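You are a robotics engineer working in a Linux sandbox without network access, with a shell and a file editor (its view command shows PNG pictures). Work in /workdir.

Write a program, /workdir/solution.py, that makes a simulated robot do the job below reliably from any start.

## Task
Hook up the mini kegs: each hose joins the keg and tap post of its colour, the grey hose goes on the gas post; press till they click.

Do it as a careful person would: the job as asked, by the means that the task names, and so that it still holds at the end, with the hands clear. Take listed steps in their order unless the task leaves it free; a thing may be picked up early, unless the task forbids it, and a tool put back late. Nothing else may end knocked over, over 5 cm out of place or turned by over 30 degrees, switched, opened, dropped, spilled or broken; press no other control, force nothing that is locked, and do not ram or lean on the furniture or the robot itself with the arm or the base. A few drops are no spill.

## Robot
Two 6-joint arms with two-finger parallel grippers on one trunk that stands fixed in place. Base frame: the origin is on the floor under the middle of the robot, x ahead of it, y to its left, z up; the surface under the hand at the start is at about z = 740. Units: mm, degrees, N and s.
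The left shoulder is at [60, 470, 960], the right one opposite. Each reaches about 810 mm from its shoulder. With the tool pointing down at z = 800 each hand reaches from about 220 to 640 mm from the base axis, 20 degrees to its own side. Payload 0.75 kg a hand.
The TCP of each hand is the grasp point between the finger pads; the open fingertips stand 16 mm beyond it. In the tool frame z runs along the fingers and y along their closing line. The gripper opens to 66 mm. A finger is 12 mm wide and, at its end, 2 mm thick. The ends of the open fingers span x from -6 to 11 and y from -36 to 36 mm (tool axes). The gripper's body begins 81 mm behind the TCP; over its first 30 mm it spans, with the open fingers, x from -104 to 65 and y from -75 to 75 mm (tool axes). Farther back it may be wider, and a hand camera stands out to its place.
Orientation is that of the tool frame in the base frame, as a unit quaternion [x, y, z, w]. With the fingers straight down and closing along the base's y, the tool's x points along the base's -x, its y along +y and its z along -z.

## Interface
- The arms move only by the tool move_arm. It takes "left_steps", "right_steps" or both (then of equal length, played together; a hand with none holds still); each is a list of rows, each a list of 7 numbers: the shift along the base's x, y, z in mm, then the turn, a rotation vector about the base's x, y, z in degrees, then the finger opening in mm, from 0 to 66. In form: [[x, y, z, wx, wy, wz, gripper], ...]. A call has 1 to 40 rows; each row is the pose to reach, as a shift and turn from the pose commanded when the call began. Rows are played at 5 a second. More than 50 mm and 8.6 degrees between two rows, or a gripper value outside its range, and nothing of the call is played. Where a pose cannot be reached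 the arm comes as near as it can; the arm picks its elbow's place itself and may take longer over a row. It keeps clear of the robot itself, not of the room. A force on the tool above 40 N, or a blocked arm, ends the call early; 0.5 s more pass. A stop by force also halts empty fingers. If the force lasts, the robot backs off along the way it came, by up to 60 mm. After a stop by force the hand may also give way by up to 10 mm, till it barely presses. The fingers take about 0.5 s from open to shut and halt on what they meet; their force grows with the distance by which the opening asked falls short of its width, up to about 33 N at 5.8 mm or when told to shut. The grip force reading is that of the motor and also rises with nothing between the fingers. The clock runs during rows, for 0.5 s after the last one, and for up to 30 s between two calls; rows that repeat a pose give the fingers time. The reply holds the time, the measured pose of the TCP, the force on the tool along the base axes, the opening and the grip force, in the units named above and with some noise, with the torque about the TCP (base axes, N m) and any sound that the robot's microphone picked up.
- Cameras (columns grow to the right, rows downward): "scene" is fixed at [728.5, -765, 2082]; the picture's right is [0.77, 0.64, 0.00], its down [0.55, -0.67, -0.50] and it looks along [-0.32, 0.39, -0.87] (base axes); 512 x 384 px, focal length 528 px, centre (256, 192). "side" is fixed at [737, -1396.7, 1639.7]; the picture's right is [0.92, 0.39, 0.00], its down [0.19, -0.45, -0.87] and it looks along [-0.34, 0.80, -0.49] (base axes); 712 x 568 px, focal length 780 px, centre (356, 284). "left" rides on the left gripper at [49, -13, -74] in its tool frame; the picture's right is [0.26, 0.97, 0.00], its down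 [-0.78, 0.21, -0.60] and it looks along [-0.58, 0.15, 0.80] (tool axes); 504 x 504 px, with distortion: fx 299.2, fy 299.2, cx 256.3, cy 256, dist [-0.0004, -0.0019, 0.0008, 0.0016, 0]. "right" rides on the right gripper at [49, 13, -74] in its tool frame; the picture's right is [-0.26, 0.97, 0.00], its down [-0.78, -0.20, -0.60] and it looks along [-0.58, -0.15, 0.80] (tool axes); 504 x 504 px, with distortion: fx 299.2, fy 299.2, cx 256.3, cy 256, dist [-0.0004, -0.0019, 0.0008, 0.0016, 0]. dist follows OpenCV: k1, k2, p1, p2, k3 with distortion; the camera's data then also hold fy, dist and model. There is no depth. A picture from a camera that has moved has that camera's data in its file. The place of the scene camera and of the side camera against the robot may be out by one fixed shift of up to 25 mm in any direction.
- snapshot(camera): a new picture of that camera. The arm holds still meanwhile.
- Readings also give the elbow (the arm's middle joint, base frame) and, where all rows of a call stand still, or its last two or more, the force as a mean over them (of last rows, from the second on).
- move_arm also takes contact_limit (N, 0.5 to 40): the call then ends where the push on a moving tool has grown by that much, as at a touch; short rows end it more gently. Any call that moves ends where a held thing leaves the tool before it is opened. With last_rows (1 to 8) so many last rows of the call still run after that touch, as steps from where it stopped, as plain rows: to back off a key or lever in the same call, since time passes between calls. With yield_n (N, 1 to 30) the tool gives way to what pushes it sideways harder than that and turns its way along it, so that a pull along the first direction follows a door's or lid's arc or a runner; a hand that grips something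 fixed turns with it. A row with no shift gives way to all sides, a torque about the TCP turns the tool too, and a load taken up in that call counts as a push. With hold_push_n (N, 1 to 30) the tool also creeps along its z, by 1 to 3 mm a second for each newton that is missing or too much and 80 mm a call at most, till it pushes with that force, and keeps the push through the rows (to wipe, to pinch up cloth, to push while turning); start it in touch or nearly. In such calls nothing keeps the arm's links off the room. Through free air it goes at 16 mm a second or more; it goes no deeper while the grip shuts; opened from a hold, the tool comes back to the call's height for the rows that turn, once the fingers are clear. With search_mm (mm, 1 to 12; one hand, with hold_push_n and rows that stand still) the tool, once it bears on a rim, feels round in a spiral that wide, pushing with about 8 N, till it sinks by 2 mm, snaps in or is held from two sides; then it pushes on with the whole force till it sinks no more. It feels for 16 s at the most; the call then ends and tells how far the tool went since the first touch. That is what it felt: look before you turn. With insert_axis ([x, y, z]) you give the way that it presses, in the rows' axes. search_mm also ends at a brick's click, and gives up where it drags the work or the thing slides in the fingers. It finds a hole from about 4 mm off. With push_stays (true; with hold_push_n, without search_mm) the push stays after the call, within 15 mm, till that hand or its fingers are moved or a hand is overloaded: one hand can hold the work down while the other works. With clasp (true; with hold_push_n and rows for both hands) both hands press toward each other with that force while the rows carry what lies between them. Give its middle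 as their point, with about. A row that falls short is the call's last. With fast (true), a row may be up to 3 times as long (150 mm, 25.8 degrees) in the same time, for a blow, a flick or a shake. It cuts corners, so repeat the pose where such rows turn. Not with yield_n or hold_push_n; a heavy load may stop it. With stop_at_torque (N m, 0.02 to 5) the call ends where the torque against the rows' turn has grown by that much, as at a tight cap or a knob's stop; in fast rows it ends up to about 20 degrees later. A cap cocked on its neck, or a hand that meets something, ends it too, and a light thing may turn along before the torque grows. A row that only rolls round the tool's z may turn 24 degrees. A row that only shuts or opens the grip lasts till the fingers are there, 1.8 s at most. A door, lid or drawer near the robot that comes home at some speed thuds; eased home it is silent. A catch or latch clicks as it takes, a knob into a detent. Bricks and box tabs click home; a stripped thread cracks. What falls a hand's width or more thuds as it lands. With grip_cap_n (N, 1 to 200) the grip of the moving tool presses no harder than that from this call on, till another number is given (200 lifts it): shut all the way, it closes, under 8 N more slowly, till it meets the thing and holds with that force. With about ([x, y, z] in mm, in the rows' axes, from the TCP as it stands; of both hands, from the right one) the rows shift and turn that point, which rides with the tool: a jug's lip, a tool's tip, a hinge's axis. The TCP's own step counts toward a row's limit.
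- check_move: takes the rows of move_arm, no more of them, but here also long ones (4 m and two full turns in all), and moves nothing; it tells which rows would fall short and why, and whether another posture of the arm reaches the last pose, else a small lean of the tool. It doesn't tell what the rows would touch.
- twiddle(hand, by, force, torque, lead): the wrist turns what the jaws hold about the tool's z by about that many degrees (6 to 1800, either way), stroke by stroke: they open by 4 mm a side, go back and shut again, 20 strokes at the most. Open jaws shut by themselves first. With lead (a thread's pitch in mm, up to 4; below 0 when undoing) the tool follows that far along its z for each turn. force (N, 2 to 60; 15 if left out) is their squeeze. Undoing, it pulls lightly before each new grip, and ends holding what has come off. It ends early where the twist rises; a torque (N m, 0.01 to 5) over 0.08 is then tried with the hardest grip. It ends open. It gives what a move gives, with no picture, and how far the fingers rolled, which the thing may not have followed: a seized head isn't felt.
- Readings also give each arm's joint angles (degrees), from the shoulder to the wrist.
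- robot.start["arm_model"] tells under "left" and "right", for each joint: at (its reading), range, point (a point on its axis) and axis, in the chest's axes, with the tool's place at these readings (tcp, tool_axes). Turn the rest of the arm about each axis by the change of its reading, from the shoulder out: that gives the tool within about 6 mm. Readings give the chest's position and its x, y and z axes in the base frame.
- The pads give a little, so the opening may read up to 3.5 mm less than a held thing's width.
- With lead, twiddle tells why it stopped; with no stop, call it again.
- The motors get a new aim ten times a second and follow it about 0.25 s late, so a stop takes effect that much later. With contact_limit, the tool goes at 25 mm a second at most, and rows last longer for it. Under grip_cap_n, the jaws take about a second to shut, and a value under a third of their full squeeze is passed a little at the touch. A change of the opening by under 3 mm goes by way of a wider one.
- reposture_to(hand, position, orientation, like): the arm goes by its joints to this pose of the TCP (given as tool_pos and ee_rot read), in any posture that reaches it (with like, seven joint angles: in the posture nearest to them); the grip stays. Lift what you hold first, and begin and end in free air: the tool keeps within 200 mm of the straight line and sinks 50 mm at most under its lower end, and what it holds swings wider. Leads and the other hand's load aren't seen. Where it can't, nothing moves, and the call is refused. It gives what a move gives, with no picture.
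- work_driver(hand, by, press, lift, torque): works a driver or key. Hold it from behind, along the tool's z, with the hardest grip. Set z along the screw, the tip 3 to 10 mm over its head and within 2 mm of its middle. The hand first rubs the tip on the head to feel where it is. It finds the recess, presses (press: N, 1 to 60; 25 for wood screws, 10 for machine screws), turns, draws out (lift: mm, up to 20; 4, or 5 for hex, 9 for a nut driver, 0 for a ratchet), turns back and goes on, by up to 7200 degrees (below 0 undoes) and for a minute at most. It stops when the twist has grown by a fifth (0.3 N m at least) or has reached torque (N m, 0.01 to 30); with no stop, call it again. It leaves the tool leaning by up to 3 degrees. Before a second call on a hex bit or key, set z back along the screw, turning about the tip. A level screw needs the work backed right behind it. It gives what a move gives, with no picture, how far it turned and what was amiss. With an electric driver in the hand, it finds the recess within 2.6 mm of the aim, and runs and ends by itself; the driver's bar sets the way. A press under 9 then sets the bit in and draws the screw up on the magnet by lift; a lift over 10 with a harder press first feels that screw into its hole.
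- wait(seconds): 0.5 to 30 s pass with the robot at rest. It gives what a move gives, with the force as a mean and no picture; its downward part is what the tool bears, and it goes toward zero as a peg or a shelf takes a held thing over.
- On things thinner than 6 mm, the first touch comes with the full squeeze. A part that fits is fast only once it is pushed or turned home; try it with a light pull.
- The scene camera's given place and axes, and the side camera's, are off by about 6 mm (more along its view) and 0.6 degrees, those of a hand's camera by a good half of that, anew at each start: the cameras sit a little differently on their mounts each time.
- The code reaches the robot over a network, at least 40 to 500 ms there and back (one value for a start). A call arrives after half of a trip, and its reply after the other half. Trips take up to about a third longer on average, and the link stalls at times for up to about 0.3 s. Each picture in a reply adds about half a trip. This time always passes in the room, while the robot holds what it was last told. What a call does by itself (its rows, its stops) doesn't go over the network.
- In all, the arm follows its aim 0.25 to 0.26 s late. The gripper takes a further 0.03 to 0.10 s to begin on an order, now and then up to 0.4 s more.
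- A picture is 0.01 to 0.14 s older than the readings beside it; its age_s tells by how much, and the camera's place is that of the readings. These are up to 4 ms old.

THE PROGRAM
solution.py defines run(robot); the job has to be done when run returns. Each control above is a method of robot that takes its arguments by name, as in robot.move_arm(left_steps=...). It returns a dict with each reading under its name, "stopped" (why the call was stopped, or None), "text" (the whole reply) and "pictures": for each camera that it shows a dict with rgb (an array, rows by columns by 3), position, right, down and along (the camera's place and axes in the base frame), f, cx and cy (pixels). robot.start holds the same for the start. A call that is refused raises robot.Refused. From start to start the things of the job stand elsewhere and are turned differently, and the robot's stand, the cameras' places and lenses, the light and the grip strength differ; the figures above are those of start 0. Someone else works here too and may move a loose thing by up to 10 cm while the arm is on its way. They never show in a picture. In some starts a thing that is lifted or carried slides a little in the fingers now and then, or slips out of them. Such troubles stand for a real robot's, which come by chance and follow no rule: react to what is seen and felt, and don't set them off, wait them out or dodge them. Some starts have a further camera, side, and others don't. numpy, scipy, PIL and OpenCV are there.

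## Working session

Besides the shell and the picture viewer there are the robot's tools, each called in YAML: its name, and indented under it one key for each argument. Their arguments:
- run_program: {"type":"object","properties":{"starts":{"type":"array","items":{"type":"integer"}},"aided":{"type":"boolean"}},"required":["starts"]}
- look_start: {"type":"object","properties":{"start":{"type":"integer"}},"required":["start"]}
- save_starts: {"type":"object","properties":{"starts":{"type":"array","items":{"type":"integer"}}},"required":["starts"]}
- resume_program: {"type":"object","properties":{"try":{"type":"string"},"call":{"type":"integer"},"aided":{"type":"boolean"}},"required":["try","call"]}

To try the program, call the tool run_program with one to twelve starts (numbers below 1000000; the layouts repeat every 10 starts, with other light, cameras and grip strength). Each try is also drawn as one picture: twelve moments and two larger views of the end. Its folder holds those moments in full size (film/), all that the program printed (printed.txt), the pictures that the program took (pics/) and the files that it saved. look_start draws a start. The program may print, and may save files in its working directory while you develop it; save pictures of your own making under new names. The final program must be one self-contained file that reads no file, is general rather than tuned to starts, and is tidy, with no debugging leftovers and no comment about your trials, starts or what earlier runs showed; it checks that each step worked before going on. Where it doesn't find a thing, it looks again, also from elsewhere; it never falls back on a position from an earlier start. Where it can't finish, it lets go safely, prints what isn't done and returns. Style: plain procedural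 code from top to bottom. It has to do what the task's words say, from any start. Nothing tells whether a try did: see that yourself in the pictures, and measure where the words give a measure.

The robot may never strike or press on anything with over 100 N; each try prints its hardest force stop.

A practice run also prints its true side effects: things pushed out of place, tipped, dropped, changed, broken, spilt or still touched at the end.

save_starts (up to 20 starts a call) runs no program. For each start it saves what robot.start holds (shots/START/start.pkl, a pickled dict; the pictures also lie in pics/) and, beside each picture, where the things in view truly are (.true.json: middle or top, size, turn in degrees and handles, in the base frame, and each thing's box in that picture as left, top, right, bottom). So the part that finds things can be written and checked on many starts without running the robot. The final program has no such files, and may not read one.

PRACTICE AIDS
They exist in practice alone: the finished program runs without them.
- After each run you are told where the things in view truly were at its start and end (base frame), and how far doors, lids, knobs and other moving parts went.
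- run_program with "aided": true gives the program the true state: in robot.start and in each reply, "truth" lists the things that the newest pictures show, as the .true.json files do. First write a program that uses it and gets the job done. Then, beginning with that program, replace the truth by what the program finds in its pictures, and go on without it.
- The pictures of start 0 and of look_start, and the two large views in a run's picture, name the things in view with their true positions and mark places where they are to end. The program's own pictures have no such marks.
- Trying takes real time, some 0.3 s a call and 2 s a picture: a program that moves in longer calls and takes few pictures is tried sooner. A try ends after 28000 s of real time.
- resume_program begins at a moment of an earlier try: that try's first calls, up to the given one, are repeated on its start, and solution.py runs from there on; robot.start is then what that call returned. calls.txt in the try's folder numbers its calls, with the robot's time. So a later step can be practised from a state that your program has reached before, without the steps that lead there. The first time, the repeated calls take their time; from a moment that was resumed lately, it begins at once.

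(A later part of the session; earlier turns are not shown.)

```bash
cd /workdir && cat src/p5_plan.py
```

```text
# ---------------------------------------------------------------- keeping clear
# A solid is a box with a rounded rim: its middle, its axes, its half sizes and the radius added around its z.

def rod(foot, axis, length, radius):
    return np.array([*(foot + axis * length / 2), *across(axis)[0], *across(axis)[1], *axis, 0, 0, length / 2, radius])


def block(centre, axes, half):
    return np.array([*centre, *axes.T.ravel(), half[0] - 8, half[1] - 8, half[2], 8])


def clearances(points, solids):
    """The distance of each point from the nearest of some solids; below zero where it lies within one."""
    axes = solids[:, 3:12].reshape(-1, 3, 3)
    local = np.abs(axes @ points.T - axes @ solids[:, :3, None]) - solids[:, 12:15, None]
    side = np.sqrt(np.maximum(local[:, 0], 0) ** 2 + np.maximum(local[:, 1], 0) ** 2) - solids[:, 15:]
    outside = np.sqrt(np.maximum(side, 0) ** 2 + np.maximum(local[:, 2], 0) ** 2)
    return np.min(outside + np.minimum(np.maximum(side, local[:, 2]), 0), axis=0)


def clearance(points, solids):
    return clearances(points, solids).min()


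def row_axes(posts):
    """Level axes of the row of posts: away from the robot, from the taps to the kegs, up."""
    return rot_z(heading(posts['keg', 'blue'] - posts['tap', 'grey']) - 90)


def fixed_solids(posts):
    """Kegs, manifold, posts and gas bottle, placed by the posts, and the robot's own platform."""
    axes, flat = row_axes(posts), np.array([1, 1, 0])
    taps = np.array([place for (kind, _), place in posts.items() if kind == 'tap']) * flat + TABLE * UP
    kegs = np.array([place for (kind, _), place in posts.items() if kind == 'keg']) * flat + TABLE * UP
    length = np.ptp(taps @ axes[:, 1]) / 2 + 42
    bottle = posts['tap', 'grey'] * flat + TABLE * UP + axes @ [47, -116, 0]
    return np.array([block(taps.mean(0) + 35 * UP, axes, (25, length, 35)), rod(bottle, UP, 125, 38), rod(bottle, UP, 215, 24),
                     block([0, 0, TABLE + 115], np.eye(3), (205, 600, 28))]
                    + [rod(keg, UP, height, radius) for keg in kegs for height, radius in ((118, 56), (135, 46), (166, 33))]
                    + [rod(place - 15 * UP, UP, 15, RING[2]) for place in posts.values()]
                    + [rod(place, UP, NIPPLE[1], NIPPLE[2]) for place in posts.values()])


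def plug_solids(plug):
    """A plug's barb with the start of its hose, its collar and its body."""
    return np.array([rod(plug['place'] + BARB_HEIGHT * plug['axis'], plug['barb'], 40, 4),
                     rod(plug['place'], plug['axis'], COLLAR[1], COLLAR[2]), rod(plug['place'], plug['axis'], CAP[1], BODY[2])])


def box_points(low, high, step=22.0):
    grid = np.stack(np.meshgrid(*[np.linspace(a, b, int((b - a) / step) + 2) for a, b in zip(low, high)]), -1).reshape(-1, 3)
    return grid[np.any((grid == low) | (grid == high), axis=1)]


def finger_points(opening):
    corners = np.array([finger_corners(side, opening, length)[1] for side in (-1, 1) for length in (0, 5, 11, 18, 26, 36, 48, 62, 78)])
    return np.concatenate([corners, (corners + corners[:, [1, 0, 3, 2]])[:, ::2] / 2], 1).reshape(-1, 3)


# The hand behind its fingers: rail, camera, bracket and motor.
HAND = np.concatenate([box_points((-20, -75, -100), (20, 75, -75)), box_points((40, -32, -95), (62, 32, -72)),
                       box_points((-104, -30, -140), (-45, 30, -100), 35), box_points((-40, -30, -200), (25, 30, -110), 45)])
OPENING = 45.0
FINGERS = finger_points(OPENING)


def arm_points(arm, q, pose):
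    """Points on the hand behind its fingers and on the underside of the forearm."""
    wrist = pose[0] - arm['tool'] * pose[1][:, 2]
    elbow = arm['shoulder'] + arm['upper'] * (rot_z(arm['sign'] * q[0]) @ rot_y(q[1] + arm['crank']))[:, 2]
    return np.concatenate([pose[0] + HAND @ pose[1].T, np.linspace(wrist, elbow, 10)[:7] - 35 * UP])


def retreat(pose, distance):
    """The pose from which the fingers come down on a plug, and to which they leave it."""
    return pose[0] + distance * unit(UP - pose[1][:, 2]), pose[1]


def draw_back(pose):
    """The shift that gets flat fingers out from under a hose before they rise."""
    return -90 * ramp(pose[1][2, 2], -0.55, -0.35) * pose[1][:, 2]


def pose_cost(arm, pose, solids):
    """How awkward it is to bring the open fingers to a pose; infinite if out of reach or if anything is in the way."""
    joints, above = joints_for(arm, pose), joints_for(arm, retreat(pose, 60))
    if joints is None or above is None:
        return np.inf
    body, fingers = arm_points(arm, joints, pose), pose[0] + FINGERS @ pose[1].T
    lift = retreat(pose, 1)[0] - pose[0]
    near = solids[np.linalg.norm(solids[:, :2] - pose[0][:2], axis=1) < 330]
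    room = min(body[:, 2].min() - TABLE, clearance(np.concatenate([body, body + 55 * lift + draw_back(pose)]), solids))
    tight = clearance(np.concatenate([fingers, fingers + 20 * lift, fingers + 45 * lift]), near) if len(near) else 99
    low = fingers[:, 2].min() - TABLE
    if room < 5 or tight < 1 or low < 0.5:
        return np.inf
    bend = min(joints[2], above[2]) - arm['crank']
    return (3 * ramp(room, 22, 5) ** 2 + 3 * ramp(tight, 9, 1) ** 2 + ramp(low, 5, 0) + 2 * ramp(bend, 45, 16) ** 2
            + ramp(joints[4], 35, 14) + 0.5 * ramp(abs(joints[5]), 90, 170) + 1.5 * ramp(abs(joints[3]), 35, 150))


# ---------------------------------------------------------------- choosing what to do

# Ways to hold a plug: how far above its mouth, the lean of the fingers against its axis, and what that costs.
HOLDS = [(27, -20, 0.5), (26, 0, 0.0), (27, 15, 0.0), (27, 30, 0.2), (26, 45, 0.5), (25, 58, 1.2),
         (9, 45, 2.0), (8, 55, 2.2), (7, 70, 2.6), (7, 90, 3.0), (7, -90, 3.5), (7, -70, 3.5), (8, -55, 3.5), (9, -45, 3.5)]
SIDE_TILTS = [(0, 0.0), (-12, 0.7), (12, 0.7), (-24, 2.2), (24, 2.2)]
STAND_COST, FETCH_COST = 3.0, 9.0
HOSE_LENGTH, GAS_HOSE_LENGTH = 595.0, 335.0


def is_upright(plug):
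    return plug['axis'][2] > 0.8


def grasp_pose(plug, grasp):
    """The tool pose of a grasp, and how the plug then sits in the tool frame."""
    height, lean, azimuth, side = grasp
    first = plug['barb'] if is_upright(plug) else unit(plug['axis'] * plug['axis'][2] - UP)
    frame = np.array([first, np.cross(plug['axis'], first), plug['axis']]).T @ rot_z(azimuth)
    level = frame @ rot_y(180 - lean)
    axes = turn(frame[:, 0] * side) @ level
    held = dict(colour=plug['colour'], axis=level.T @ plug['axis'], barb=level.T @ plug['barb'], lead=plug['lead'],
                width=2 * (BODY if height > COLLAR[1] else COLLAR)[2])
    held['place'] = PAD - height * held['axis']
    return (plug['place'] + (height + abs(side) / 8) * plug['axis'] - axes @ PAD, axes), held


def failures(work, pose):
    """The cost of trying a grasp again that has failed."""
    return sum(1.5 for place, axes in work['failed'] if np.linalg.norm(pose[0] - place) < 25 and np.trace(pose[1].T @ axes) > 2.8)


def grasp_cost(work, plug, pose, held):
    """A grasp should leave the barb free, catch no hose, and differ from those that have failed."""
    if pose[1][2, 2] > -0.4:
        return np.inf
    shut = FINGERS - np.sign(FINGERS) * [0, (OPENING - held['width']) / 2, 0]
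    coming = FINGERS + 12 * (retreat(pose, 1)[0] - pose[0]) @ pose[1]
    room = clearance(np.concatenate([shut, (shut + FINGERS) / 2, FINGERS, coming]), plug_solids(held)[:1])
    x, y, back = np.abs((plug['cloud'] - pose[0]) @ pose[1] - [3, 0, 19]).T
    level = ((plug['cloud'] - pose[0]) @ pose[1][:, 2] < 19) & (x < 7 + 0.27 * back) & (y > held['width'] / 2 - 2)
    pinched, pushed = np.sum(level & (y < OPENING / 2 + 1)), np.sum(level & (y < OPENING / 2 + 3 + 0.44 * back))
    cost = 2 * ramp(room, 8, 0) ** 2 + 2 * ramp(pinched, 1, 20) + 0.7 * ramp(pushed, 1, 30) + failures(work, pose)
    return cost if room > 0.5 else np.inf


def spin(arm, pose):
    """The heading of the fingers' closing line, counted on through whole turns of the wrist."""
    q = inverse(arm, pose)
    rough = 90 + arm['sign'] * (q[0] - q[5])
    return rough + wrap(heading(pose[1][:, 1]) - rough)


def hose_winding(work, plug, arm, pose):
    """How an upright plug's hose is wound round it, for a hand that takes it at a pose."""
    anchor = np.mean([plug['hose'][-1], *other_ends(work, plug)], axis=0)
    wound = bearings(plug, np.vstack([plug['hose'], anchor]))[-1]
    return (anchor, heading(anchor - plug['place']), wound + spin(arm, pose)) if is_upright(plug) else None


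def winding_cost(held, spot, spun):
    """A hose that gets wound round its plug comes under the mouth."""
    if held['winding'] is None:
        return 0.0
    anchor, bearing, wound = held['winding']
    wound += wrap(heading(anchor - spot) - bearing) - spun
    return 4 * ramp(abs(wound - 0.6 * held['lead']), 80, 200) + 3 * ramp(abs(wound), 150, 220)


def upright_pose(held, spot, azimuth):
    """The tool pose that stands a held plug on a spot with its barb towards `azimuth`."""
    axes = rot_z(azimuth) @ np.array([held['barb'], np.cross(held['axis'], held['barb']), held['axis']])
    return spot - axes @ held['place'], axes


def obstacles(work, without=None):
    plugs = [plug for plug in [*work['plugs'], *work['seated'].values()] if plug is not without]
    return np.concatenate([work['fixed'], *map(plug_solids, plugs)])


def without_post(solids, post):
    return solids[(np.linalg.norm(solids[:, :2] - post[:2], axis=1) > 8) | (solids[:, 2] < post[2] - 12)]


def barb_cost(work, key, azimuth, lead):
    """A hose should leave its post to the front, and keep off the posts that are still free."""
    ends = work['posts'][key] + np.array([50 * towards(azimuth), 55 * towards(azimuth + lead)])
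    free = [place for other, place in work['posts'].items() if other != key and other not in work['seated']]
    return (1.2 * ramp(towards(azimuth + 0.6 * lead) @ row_axes(work['posts'])[:, 0], -1, 0.8) ** 1.5
            + sum(2 * ramp(np.linalg.norm((ends - place)[:, :2], axis=1).min(), 55, 25) for place in free))


def best_seat(work, arm, held, key, memo):
    """The cost of the best way to put a held plug on a post, and the barb's azimuth for it."""
    post, axes = work['posts'][key], upright_pose(held, UP, 0)[1]
    offset, hold = heading(axes[:, 1]), (arm['hand'], *np.round([*held['place'], *held['axis']], 2))
    if hold not in memo:
        solids = without_post(obstacles(work), post)
        poses = {way: upright_pose(held, post, way - offset) for way in range(0, 360, 15)}
        memo[hold] = [(way, cost + 5 * ramp(axes[2, 2], -0.55, 0) + 0.6 * ramp(axes[2, 2], -0.85, -0.7), spin(arm, pose))
                      for way, pose in poses.items() if (cost := pose_cost(arm, pose, solids)) < np.inf]
    return min([(cost + barb_cost(work, key, way - offset, held['lead']) + winding_cost(held, post, spun), way - offset)
                for way, cost, spun in memo[hold]], default=(np.inf, 0))


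def post_for(work, plug):
    """The post that a loose plug belongs on: of a hose's two plugs, the one further along the row goes to the keg."""
    free = [key for key in work['posts'] if key[1] == plug['colour'] and key not in work['seated']]
    twins = [other for other in work['plugs'] if other['colour'] == plug['colour'] and other is not plug]
    if len(free) == 2 and twins:
        return 'keg' if (middle(plug) - middle(twins[0])) @ row_axes(work['posts'])[:, 1] > 0 else 'tap', plug['colour']
    return min(free, key=lambda key: np.linalg.norm(work['posts'][key] - middle(plug)))


def other_ends(work, plug):
    """The middle of the plug at the other end of a plug's hose, in a list that is empty if there is none."""
    return [middle(other) for other in [*work['plugs'], *work['seated'].values()]
            if other['colour'] == plug['colour'] and other is not plug]


def drag_cost(ends, spot):
    """The cost of taking a plug so far that its hose drags the other end along."""
    return sum(4 * ramp(np.linalg.norm(end - spot), 470, 620) for end in ends)


def hose_ends(work, colour, loose):
    """Where the ends of a hose are while only these plugs are still loose."""
    ends = {key: place for key, place in work['posts'].items() if key[1] == colour}
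    return ends | {post_for(work, plug): middle(plug) for plug in loose if plug['colour'] == colour}


def covering(work, plug, loose, spot):
    """How surely a plug's hose sweeps or covers a spot when the plug goes to its post, from 0 to 1."""
    key = post_for(work, plug)
    post, ends = work['posts'][key], hose_ends(work, plug['colour'], loose)
    last = sum(other['colour'] == plug['colour'] for other in loose) == 1
    slack = HOSE_LENGTH - max(np.linalg.norm(end - post) for other, end in ends.items() if other != key) if last else 0
    swept = np.array([post, *ends.values()], np.float32)[:, :2].copy()
    return ramp(cv2.pointPolygonTest(swept, (float(spot[0]), float(spot[1])), True) + 0.2 * slack, -50, 0)


def order_costs(work, loose, memo):
    """For each loose plug, the least that the hoses disturb each other in all if it is the next to be connected."""
    state = tuple(map(id, loose))
    if state not in memo:
        memo[state] = []
        for plug in loose:
            key, others = post_for(work, plug), [other for other in loose if other['colour'] != plug['colour']]
            ends = [end for other, end in hose_ends(work, plug['colour'], loose).items() if other != key]
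            hoses = [spot for colour in {other['colour'] for other in others}
                     for spot in np.linspace(*hose_ends(work, colour, loose).values(), 5)[1:4]]
            memo[state].append(sum(3 * covering(work, plug, loose, middle(other)) for other in others)
                               + sum(0.3 * covering(work, plug, loose, spot) for spot in hoses) + drag_cost(ends, work['posts'][key])
                               + min(order_costs(work, [other for other in loose if other is not plug], memo), default=0))
    return memo[state]


def in_the_way(work, spot):
    """How surely one of the drink hoses will sweep or cover a spot."""
    loose = [plug for plug in work['plugs'] if plug['colour'] != 'grey']
    return max([covering(work, plug, state, spot) for plug in loose for state in (loose, [plug])], default=0)


def nearer_arm(work, spot):
    return min(work['arms'].values(), key=lambda arm: np.linalg.norm(arm['shoulder'] - spot))


def free_spots(work, plug, key):
    """Open places on the table where a plug can be stood for a better grasp, best first, each with its cost."""
    post, axes = work['posts'][key], row_axes(work['posts'])
    spots = (post * [1, 1, 0] + TABLE * UP) + level_grid((-190, -120), (-300, 301), 0, 20).reshape(-1, 3) @ axes.T
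    others = [other for other in work['plugs'] if other is not plug]
    hoses = sum(level_colours(plug['views'], (spots + 3 * UP + 12 * towards(angle))[None].astype(np.float32))[0].max(1)
                for angle in range(0, 360, 45))
    costs = [np.linalg.norm(spot - plug['place']) / 200 + np.linalg.norm((spot - post)[:2]) / 300 + drag_cost(other_ends(work, plug), spot)
             + sum(6 * ramp(np.linalg.norm((middle(other) + 15 * other['barb'] - spot)[:2]), 95, 45) for other in others)
             + (6 * in_the_way(work, spot) if plug['colour'] == 'grey' else 0) + 3 * ramp(spot[0], 345, 300)
             + 4 * ramp(np.linalg.norm(spot - nearer_arm(work, post)['shoulder']), 540, 700)
             for spot in spots] + np.minimum(hoses, 1.5)
    return [(costs[k], spots[k]) for k in np.argsort(costs)[[0, 2, 5, 9, 14, 20, 30, 45]]]


def in_room(held, pose):
    """A held plug in the base frame, for a given tool pose."""
    return dict(held, place=pose[0] + pose[1] @ held['place'], axis=pose[1] @ held['axis'], barb=pose[1] @ held['barb'])


def best_stand(work, arm, held, plug, key, spots):
    """The cost and the tool pose of the best way to put a held plug down: upright if it can be, else lying."""
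    solids, best = obstacles(work, plug), (np.inf, None)
    shoulder = nearer_arm(work, work['posts'][key])['shoulder']
    lean = np.degrees(np.arctan2(-held['axis'][0], -held['axis'][2]))
    for cost, spot in spots:
        inward = heading(unit(shoulder - spot) - 0.5 * row_axes(work['posts'])[:, 0])
        ways = [(extra, upright_pose(held, spot + 2 * UP, inward + change))
                for change, extra in ((0, 0), (-30, 0.3), (30, 0.3), (180, 1), (-60, 1.2), (60, 1.2), (150, 1.4), (210, 1.4))]
        for change in (0, -35, 35, -70, 70):
            axes = leaning(inward + change + 180 * (lean < 0), np.clip(lean - np.copysign(90, lean), -25, 35))
            lying = in_room(held, (np.zeros(3), axes))
            lowest = min(underside(lying['place'], lying['axis']), (FINGERS @ axes.T)[:, 2].min() - 3)
            ways.append((9 + abs(change) / 50, (spot + (2 - lowest) * UP, axes)))
        for extra, pose in ways:
            if cost + extra < best[0] and (total := cost + extra + pose_cost(arm, pose, solids)) < best[0]:
                best = min(best, (total + winding_cost(held, spot, spin(arm, pose)), pose), key=lambda way: way[0])
    return best


def ways_to_take(work, plug, limit):
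    """All grasps of a plug that cost less than `limit`, the cheapest first."""
    solids, picks = obstacles(work, plug), []
    for height, lean, base in HOLDS:
        for side, extra in SIDE_TILTS if is_upright(plug) and height > COLLAR[1] else SIDE_TILTS[:1]:
            for azimuth in range(0, 360, 15) if base + extra < limit else ():
                grasp = (height, lean, azimuth, side)
                pose, held = grasp_pose(plug, grasp)
                own = base + extra + grasp_cost(work, plug, pose, held)
                for arm in work['arms'].values():
                    if own < limit and (cost := own + pose_cost(arm, pose, solids)) < limit:
                        picks.append(dict(cost=cost, arm=arm, grasp=grasp, pose=pose, plug=plug,
                                          held=dict(held, winding=hose_winding(work, plug, arm, pose))))
    return sorted(picks, key=lambda pick: pick['cost'])


def hose_grasps(work, plug):
    """Ways to grip a plug's hose, the cheapest first: the cost, the arm, the pose, and where the plug will then dangle."""
    solids, hose, picks = obstacles(work), plug['hose'], []
    maps = [hose_maps(view, work['plugs']) for view in plug['views']]
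    beside = box_points((-2, -22, 0), (8, 22, 14), 6.0)
    for k in range(3, min(len(hose) - 2, 45), 3):
        along, length = unit(hose[k - 2] - hose[k + 2]), plug.get('hidden', 0) + 34 + 6 * k
        for axes in [leaning(azimuth, lean) for azimuth in range(0, 360, 20) for lean in (-15, 0, 20, 40)]:
            if abs(along @ axes[:, 1]) < 0.3 and abs(along @ axes[:, 2]) < 0.8:
                place = hose[k] - axes @ [3, 0, 5]
                rise = max(0, TABLE + 0.8 - (place + FINGERS @ axes.T)[:, 2].min())
                pose = (place + rise * UP, axes)
                for arm in work['arms'].values():
                    if (cost := pose_cost(arm, pose, solids)) < np.inf:
                        others = np.delete(hose_scores(plug['views'], maps, pose[0] + beside @ axes.T), COLOURS.index(plug['colour']), 1)
                        cost += length / 80 + 2 * ramp(rise, 6, 11) + 3 * ramp(others.max(), 0.6, 0.85) + failures(work, pose)
                        picks.append((cost, arm, pose, 0.6 * min(length, 110) * along * [1, 1, 0] - 0.5 * length * UP))
    return sorted(picks, key=lambda pick: pick[0])


def plan_fetch(work, plug, limit):
    """The cheapest job under `limit` that lifts a plug to the open table by its hose; else None."""
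    key, best = post_for(work, plug), None
    extra = FETCH_COST + 3 * work['fetched'].count(key)
    picks = hose_grasps(work, plug)[:30:2] if extra < limit else []
    spots = free_spots(work, plug, key) if picks else []
    for cost, arm, (place, axes), dangle in picks:
        wanted = max(place[2], plug['place'][2] + 40) - 2 * dangle[2] + 60 * ramp(plug['place'][0] - work['posts'][key][0], -70, -20)
        for own, spot in spots:
            last = spot - dangle * [1, 1, 0.6] + 20 * UP
            for top in np.linspace(wanted, max(place[2], last[2]) + 30, 5):
                way = np.linspace(place, last, 3) * [1, 1, 0] + top * UP
                total = extra + cost + own / 2 + (wanted - top) / 60
                if total < limit and (total := total + max(pose_cost(arm, (stop, axes), work['fixed']) for stop in [*way, last])) < limit:
                    best, limit = dict(kind='fetch', key=key, plug=plug, arm=arm, pose=(place, axes), cost=total,
                                       top=top, last=last, dangle=dangle), total
    return best


def plan_plug(work, plug, limit, may_seat):
    """The cheapest job under `limit` that takes a plug to its post, or to a better place on the table; else None."""
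    key, picks, memo, best = post_for(work, plug), ways_to_take(work, plug, limit), {}, None
    for pick in picks if may_seat else ():
        if pick['cost'] < limit and (cost := pick['cost'] + best_seat(work, pick['arm'], pick['held'], key, memo)[0]) < limit:
            best, limit = dict(pick, kind='seat', key=key, cost=cost), cost
    extra = STAND_COST + 2 * work['stood'].count(key)
    picks = [pick for pick in picks if pick['cost'] + extra < limit]
    spots = free_spots(work, plug, key) if picks else []
    for pick in picks[:6] + picks[6:60:4]:
        if pick['cost'] + extra < limit:
            cost = pick['cost'] + extra + 0.5 * best_stand(work, pick['arm'], pick['held'], plug, key, spots)[0]
            if cost < limit:
                best, limit = dict(pick, kind='stand', key=key, cost=cost), cost
    return plan_fetch(work, plug, limit) or best


def wedged_hoses(work):
    """Each plug whose hose is caught in another plug, that plug, the number of the hose's point there and its offset."""
    for plug in work['plugs']:
        for other in work['plugs']:
            offsets = plug['hose'] - other['place']
            gaps = np.linalg.norm(offsets[:, :2], axis=1) + 99 * (np.abs(offsets[:, 2] - 28) > 23)
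            k = np.argmin(gaps)
            if other['colour'] != plug['colour'] and is_upright(other) and gaps[k] < 11 and k < len(offsets) - 4:
                yield plug, other, k, offsets[k]


def untangling_slides(work):
    """Slides over the table that would free a hose which is wedged in the top of another plug: the plug, its shift and a cost."""
    for plug, _, k, offset in wedged_hoses(work):
        along = heading(plug['hose'][k + 4] - plug['hose'][max(k - 4, 0)])
        for angle in (-120, -90, -60, 60, 90, 120) if offset[2] > BARB_HEIGHT and k > 1 else ():
            way, aslant = towards(along + angle), abs(np.sin(np.radians(angle)))
            yield plug, way * (55 + 0.9 * k) / aslant, 3 * (1 - aslant) - 0.1 * offset @ way


def plan_slide(work):
    """The cheapest job that frees a wedged hose; None if there is none, or no way to do it."""
    best, limit, picks = None, 14.0, {}
    for plug, change, cost in untangling_slides(work):
        key, solids = post_for(work, plug), obstacles(work, plug)
        shape = np.vstack([rims(plug['place'], plug['axis'], COLLAR)[::5], rims(plug['place'], plug['axis'], BODY)[::5], plug['hose'][:1]])
        cost += sum(2 * ramp(clearance(shape + share * change, solids), 10, -8) for share in (0.35, 0.7, 1.0))
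        cost += 6 * ramp(plug['place'][0] + change[0], 300, 250) + 5 * work['slid'].count(key)
        if cost < limit and id(plug) not in picks:
            picks[id(plug)] = [pick for pick in ways_to_take(work, plug, 8) if pick['grasp'][0] > COLLAR[1]][:60]
        for pick in picks.get(id(plug), ()):
            goal = (pick['pose'][0] + change + 3 * UP, pick['pose'][1])
            if cost + pick['cost'] < limit and (total := cost + pick['cost'] + pose_cost(pick['arm'], goal, solids)) < limit:
                best, limit = dict(pick, kind='slide', key=key, cost=total, change=change), total
    return best


def choose_job(work):
    """What to do next: the plug whose hose disturbs the others least. The gas comes last, but may be set aside early."""
    drinks = [plug for plug in work['plugs'] if plug['colour'] != 'grey']
    costs = order_costs(work, drinks, {})
    queue = [(2 * (cost - min(costs)) + 3 * work['refused'].count(post_for(work, plug)), plug, True) for cost, plug in zip(costs, drinks)]
    for plug in work['plugs']:
        if plug['colour'] == 'grey':
            queue.append((30.0, plug, True))
            if drinks and (in_the_way(work, middle(plug)) > 0.6 or min(gap(plug, other) for other in drinks) < 60):
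                queue.append((-7.0, plug, False))
    caught = [id(other) for _, other, _, offset in wedged_hoses(work) if offset[2] < BARB_HEIGHT]
    best, limit = None, 70.0
    for rank, plug, may_seat in sorted([(rank + 20 * (id(plug) in caught), plug, may_seat) for rank, plug, may_seat in queue],
                                       key=lambda entry: entry[0]):
        job = plan_plug(work, plug, limit - rank, may_seat) if rank < limit else None
        if job:
            best, limit = job, rank + job['cost']
    return best
```

```bash
cd /workdir && sed -n 1,300p src/p6_act.py
```

```text
# ---------------------------------------------------------------- moving about

PARK = (320, 440, 1020, 0, 0)
SAFE_HEIGHT = TABLE + 245


def leg_cost(arm, first, last, solids, held, ends):
    """The cost of a move by the joints: its length, and how far it nears things, sweeps low or stretches a held hose."""
    floor = TABLE + 110 if held else SAFE_HEIGHT - 15
    tips = FINGERS[::2] if held is None else np.concatenate([FINGERS[::2], rims(held['place'], held['axis'], COLLAR)[::6]])
    cost, stretch, before = np.abs(last - first).max() / 150, 0.0, forward(arm, first + arm['error'][:6])[0]
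    for q in np.linspace(first, last, 2 + int(np.abs(last - first).max() / 5))[1:]:
        pose = forward(arm, q + arm['error'][:6])
        points = np.concatenate([arm_points(arm, q, pose)[::2], pose[0] + tips @ pose[1].T])
        room = min(clearance(points, solids), points[:, 2].min() - TABLE)
        step, before = pose[0] - before, pose[0]
        cost += (np.linalg.norm(step) + 10) / 300 * (1 + 60 * ramp(room, 28, -10) ** 2) + 5 * (room < 0)
        cost += np.linalg.norm(step[:2]) / 40 * ramp(pose[0][2], floor, floor - 90)
        for end in ends:
            stretch = max(stretch, np.linalg.norm(pose[0] + 35 * pose[1] @ held['barb'] - end))
    return cost + 4 * ramp(stretch, 500, 700)


def lifted(arm, pose, height):
    """Joints for a pose raised to a height, and drawn in as far as the arm needs for that."""
    inward = unit((arm['shoulder'] - pose[0]) * [1, 1, 0])
    for back in range(0, 200, 30):
        q = joints_for(arm, (pose[0] + max(height - pose[0][2], 0) * UP + back * inward, pose[1]))
        if q is not None:
            return q
    return None


def travel(work, arm, goal, held=None):
    """Take a hand to a true pose by the clearest of a few ways; tells whether it got there."""
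    if np.linalg.norm(arm['command'][0] - arm['read'][0]) > 30:
        arm['command'] = arm['read']
    here, last = tool_pose(arm), joints_for(arm, goal)
    if last is None:
        return False
    solids, ends, ahead = obstacles(work), other_ends(work, held) if held else [], row_axes(work['posts'])[:, 0]

    def cost(first, last):
        return leg_cost(arm, first, last, solids, held, ends)

    def stops(pose):
        low = pose[0][2] + 45 if held else SAFE_HEIGHT
        front = (pose[0] - ahead * np.clip(pose[0][0] - 330, 0, 80), pose[1])
        ways = [(pose, low), (pose, SAFE_HEIGHT + 65), (front, pose[0][2] if held else low), (front, SAFE_HEIGHT + 65)]
        return [q for way in ways if (q := lifted(arm, *way)) is not None]

    outs = [(0.0, [])] + [(0.3 + cost(arm['joints'], q), [q]) for q in stops(here)]
    ins = [(0.0, [])] + [(0.3 + cost(q, last), [q]) for q in stops(goal)]
    best = (np.inf, [])
    for known, out, into in sorted([(a + b, out, into) for a, out in outs for b, into in ins], key=lambda way: way[0]):
        if known < best[0]:
            best = min(best, (known + cost((out or [arm['joints']])[0], (into or [last])[0]), out + into), key=lambda way: way[0])
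    reply = play(work['robot'], work['arms'], {arm['hand']: by_joints(arm, best[1] + [last], 25.0 if held else 36.0)})
    if reply['stopped'] and not (held and not holds(arm)):
        shift(work, arm, 30 * unit(here[0] - tool_pose(arm)[0] + 10 * UP) + 30 * UP, 10.0)
    return not reply['stopped'] and np.linalg.norm(tool_pose(arm)[0] - goal[0]) < 35


def make_room(work, arm=None):
    """Park every hand but the one that is to work."""
    for other in work['arms'].values():
        if other is not arm and np.linalg.norm(tool_pose(other)[0] - mirrored(other, *PARK)[0]) > 60:
            travel(work, other, mirrored(other, *PARK))


def settle(work, arm, goal, within, tries):
    """Steer till the tool is within a level and a vertical distance of a pose; returns how far it is off."""
    for _ in range(tries):
        reply = steer(work['robot'], work['arms'], arm, goal)
        miss = goal[0] - tool_pose(arm)[0]
        if reply is None or reply['stopped']:
            return np.inf
        if np.linalg.norm(miss[:2]) < within[0] and abs(miss[2]) < within[1]:
            break
    return np.linalg.norm(miss)


def shift(work, arm, change, step=20.0):
    goal = (arm['command'][0] + change, arm['command'][1])
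    return play(work['robot'], work['arms'], {arm['hand']: straight(arm['command'], goal, step)})


def set_grip(work, arm, opening):
    arm['grip'] = opening
    play(work['robot'], work['arms'], {arm['hand']: [arm['command']] * 3})


def let_go(work, arm):
    """Open the fingers and draw them clear."""
    set_grip(work, arm, OPENING)
    back = (arm['command'][0] + draw_back(tool_pose(arm)), arm['command'][1])
    play(work['robot'], work['arms'], {arm['hand']: straight(arm['command'], back, 20.0) + straight(back, retreat(back, 70), 20.0)})


def holds(arm):
    return arm['grip'] == 0 and arm['opening'] > 17


# ---------------------------------------------------------------- keeping track of the plugs

def loose_counts(work):
    counts = {colour: sum(key[1] == colour and key not in work['seated'] for key in work['posts']) for colour in COLOURS}
    return {colour: count for colour, count in counts.items() if count}


def take_stock(work, views, y_range=(-640, 640), heights=(16, 44)):
    """Bring the list of loose plugs up to date; those that the views cannot show stay as they were."""
    counts, known = loose_counts(work), work['plugs']
    solids = np.concatenate([work['fixed'], *map(plug_solids, work['seated'].values())])
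    found = [next((other for other in known if other['colour'] == plug['colour'] and gap(plug, other) < 6), {}) | plug | dict(fresh=False)
             for plug in find_plugs(views, counts, solids, y_range, heights)]
    kept = [plug for plug in known if all(gap(plug, other) > 25 for other in found if len(other['views']) > 1)
            and (len(seeing(views, middle(plug))) < 2 or not y_range[0] + 30 < plug['place'][1] < y_range[1] - 30)]
    work['plugs'] = []
    for colour, count in counts.items():
        new, old = ([plug for plug in plugs if plug['colour'] == colour] for plugs in (found, kept))
        old.sort(key=lambda plug: -min([gap(plug, other) for other in new], default=0))
        sure = [plug for plug in new if len(plug['views']) > 1 and plug['merit'] > 0.25]
        unsure = [plug for plug in new if all(gap(plug, other) > 45 for other in sure + old)]
        work['plugs'] += (sure + old + unsure)[:count]


def expect(work, plug, left):
    """Note where to look for a plug that has been moved."""
    work['plugs'] = [other for other in work['plugs'] if other is not plug]
    work['plugs'].append(dict(colour=plug['colour'], place=left['place'], axis=left['axis'], barb=left['barb'], views=[], fresh=False))


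def trace_hoses(work, views, plugs):
    """Note how the hoses run at some plugs that the views show well."""
    maps = [hose_maps(view, [*plugs, *work['plugs'], *work['seated'].values()]) for view in views]
    for plug in plugs:
        hose = follow_hose(views, maps, plug['colour'], barb_end(plug), work['fixed'], 240)
        plug.update(hose=hose, lead=bearings(plug, hose)[:11][-1], cloud=hose_cloud(views, maps, middle(plug), work['fixed']), fresh=True)


def view_from(work, arm, camera, spot):
    """A picture of a spot from a given place, if possible with its width along the row; None if the hand cannot get there."""
    ways = []
    for azimuth in range(0, 360, 30):
        axes = leaning(azimuth, 10)
        axes = turn(np.degrees(np.cross(unit(axes @ arm['mount'][1] @ [0, -0.42, 1]), unit(spot - camera)))) @ axes
        pose = (camera - axes @ arm['mount'][0], axes)
        cost = pose_cost(arm, pose, obstacles(work))
        if cost < 3:
            cost += np.abs(joints_for(arm, pose) - arm['joints']).max() / 120 + 4 * (1 + axes[2, 2]) + 2 * abs(axes[0, 1])
            ways.append((cost, pose))
    if ways and travel(work, arm, min(ways, key=lambda way: way[0])[1]):
        return look(work['robot'], arm)
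    return None


def views_around(work, spot):
    """Pictures of a spot from three sides, by the nearer hand."""
    arm = nearer_arm(work, spot)
    make_room(work, arm)
    arm['grip'] = 66.0
    front, row = max(spot[0] - 140, 235), max(place[0] for place in work['posts'].values())
    back, side = min(front + 190, max(row, spot[0] + 50) - 25), np.sign(tool_pose(arm)[0][1] - spot[1] + 1e-6)
    height, views = max(SAFE_HEIGHT + 65, spot[2] + 160), []
    for x, y in ((back, 120 * side), (front, 0), (back, -120 * side)):
        for share in (1.0, 0.7, 0.4):
            view = view_from(work, arm, np.array([spot[0] + share * (x - spot[0]), spot[1] + share * y, height]), spot)
            if view:
                views.append(view)
                break
    return views


def inspect(work, plug):
    """Take a close look at the place of a plug, and at the hoses around it."""
    spot = middle(plug)
    views = views_around(work, spot)
    work['plugs'] = [other for other in work['plugs'] if other is not plug]
    if views:
        take_stock(work, views, (spot[1] - 170, spot[1] + 170), np.arange(16, max(spot[2] - TABLE + 28, 45), 28))
        found = [other for other in work['plugs'] if set(map(id, other['views'])) & set(map(id, views))]
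        trace_hoses(work, views, [other for other in found if gap(other, plug) < 70])


def search(work):
    """Look over the whole table again, also for plugs that hang or lie on something; returns the pictures."""
    make_room(work)
    for arm in work['arms'].values():
        arm['grip'] = 66.0
    views = survey(work['robot'], work['arms'])
    for key in [key for key in work['posts'] if key not in work['seated']]:
        check_post(work, key, views)
    take_stock(work, views, heights=(16, 44, 72, 100, 128))
    return views


def strays(work, views):
    """Stand-ins for plugs that do not show, each where its hose goes out of sight when traced from the other end."""
    known, axes = [*work['plugs'], *work['seated'].values()], row_axes(work['posts'])
    for colour, count in loose_counts(work).items():
        if sum(plug['colour'] == colour for plug in work['plugs']) == count:
            continue
        starts = [(barb_end(plug), HOSE_LENGTH) for plug in known if plug['colour'] == colour]
        if colour == 'grey':
            outlet = work['posts']['tap', 'grey'] * [1, 1, 0] + TABLE * UP + axes @ [-8, -112, 155]
            starts, views = [((outlet, axes @ [-0.6, 0, -0.8]), GAS_HOSE_LENGTH)], views + views_around(work, outlet + axes @ [-30, 10, -70])
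        for start, length in starts:
            hose = follow_hose(views, [hose_maps(view, known) for view in views], colour, start, work['fixed'], length)[::-1]
            yield dict(colour=colour, place=hose[0] - 22 * UP, axis=UP, hose=hose, hidden=max(length - 6 * len(hose), 0), views=views)


# ---------------------------------------------------------------- taking a plug and pressing it home

def take(work, job):
    """Close the fingers on a plug; returns how it sits in the hand, or None if the hand has come away empty."""
    arm, plug, grasp = job['arm'], job['plug'], job['grasp']
    make_room(work, arm)
    for other in work['plugs']:
        other['fresh'] = False
    arm['grip'] = OPENING
    if not travel(work, arm, retreat(job['pose'], 62)):
        return None
    view = look(work['robot'], arm)
    place, axis, quality = fit_plug([view], plug['colour'], plug['place'], plug['axis'], (9, 9, 1.5, 3, 3), 6.0)
    if quality < 0.45:
        return None
    barb = find_barb([view], plug['colour'], place, axis)[0]
    if angle_between(barb, plug['barb']) > 14:
        barb = unit(plug['barb'] - (plug['barb'] @ axis) * axis)
    pose, held = grasp_pose(dict(plug, place=place, axis=axis, barb=barb), grasp)
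    there = settle(work, arm, retreat(pose, 32), (2, 5), 3) < 8 and settle(work, arm, pose, (1.5, 1.2), 4) < 4
    if there and arm['opening'] < OPENING + 1.2:
        reached = tool_pose(arm)
        set_grip(work, arm, 0.0)
        if abs(arm['opening'] - held['width']) < 2.5:
            return job['held'] | held | dict(place=held['place'] + reached[1].T @ (pose[0] - reached[0]) * [1, 0, 1])
    let_go(work, arm)
    return None


def leave(work, arm, held, plug):
    """Let go of a plug that is not on its post, and note where to look for it."""
    left = in_room(held, tool_pose(arm))
    if holds(arm):
        let_go(work, arm)
    else:
        left.update(place=left['place'] * [1, 1, 0] + TABLE * UP, axis=UP)
    expect(work, plug, left)


def put_down(work, arm, held, plug, key):
    """Bring a held plug down onto an open part of the table; returns how it then sits in the hand."""
    spots = free_spots(work, plug, key)
    for attempt in range(4):
        spot = spots[attempt][1]
        pose = best_stand(work, arm, held, plug, key, spots[attempt:])[1] or (spot + 45 * UP, leaning(heading(spot - arm['shoulder']), 0))
        there = travel(work, arm, (pose[0] + 50 * UP, pose[1]), held)
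        if not holds(arm):
            return held
        before, held = held, fit_in_hand(look(work['robot'], arm), held) or held
        if there and angle_between(before['axis'], held['axis']) < 7:
            break
    place, axes = (pose[0] + 50 * UP, pose[1]) if there else tool_pose(arm)
    points = place + np.vstack([FINGERS, HAND, *(rims(held['place'], held['axis'], part) for part in (COLLAR, BODY))]) @ axes.T
    drop = points[:, 2].min() - TABLE
    drop = next((down for down in np.arange(0, drop, 5) if clearance(points - down * UP, work['fixed']) < 2), drop)
    settle(work, arm, (place - (drop - 12) * UP, axes), (3, 4), 2)
    settle(work, arm, (place - drop * UP, axes), (3, 1.5), 2)
    return held


def slide(work, arm, change):
    """Move a held plug just over the table."""
    place, axes = tool_pose(arm)
    for goal in (place + 3 * UP, place + change / 2 + 3 * UP, place + change + 3 * UP, place + change):
        if not holds(arm) or settle(work, arm, (goal, axes), (5, 2), 2) == np.inf:
            break


def draw_hose(work, arm, place):
    """Move a held hose to a place in short steps; where it snags, stop and ease off."""
    for step in straight(tool_pose(arm), (place, tool_pose(arm)[1]), 20.0):
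        if settle(work, arm, step, (99, 99), 1) > 12:
            shift(work, arm, tool_pose(arm)[0] - step[0])
            return


def fetch(work, job):
    """Lift a plug by its hose and lay it on the open table."""
    arm, pose, level = job['arm'], job['pose'], np.array([1, 1, 0])
    make_room(work, arm)
    work['fetched'].append(job['key'])
    work['failed'].append(pose)
    for other in work['plugs']:
        other['fresh'] = False
    arm['grip'] = OPENING
    if not travel(work, arm, retreat(pose, 62)):
        return
```

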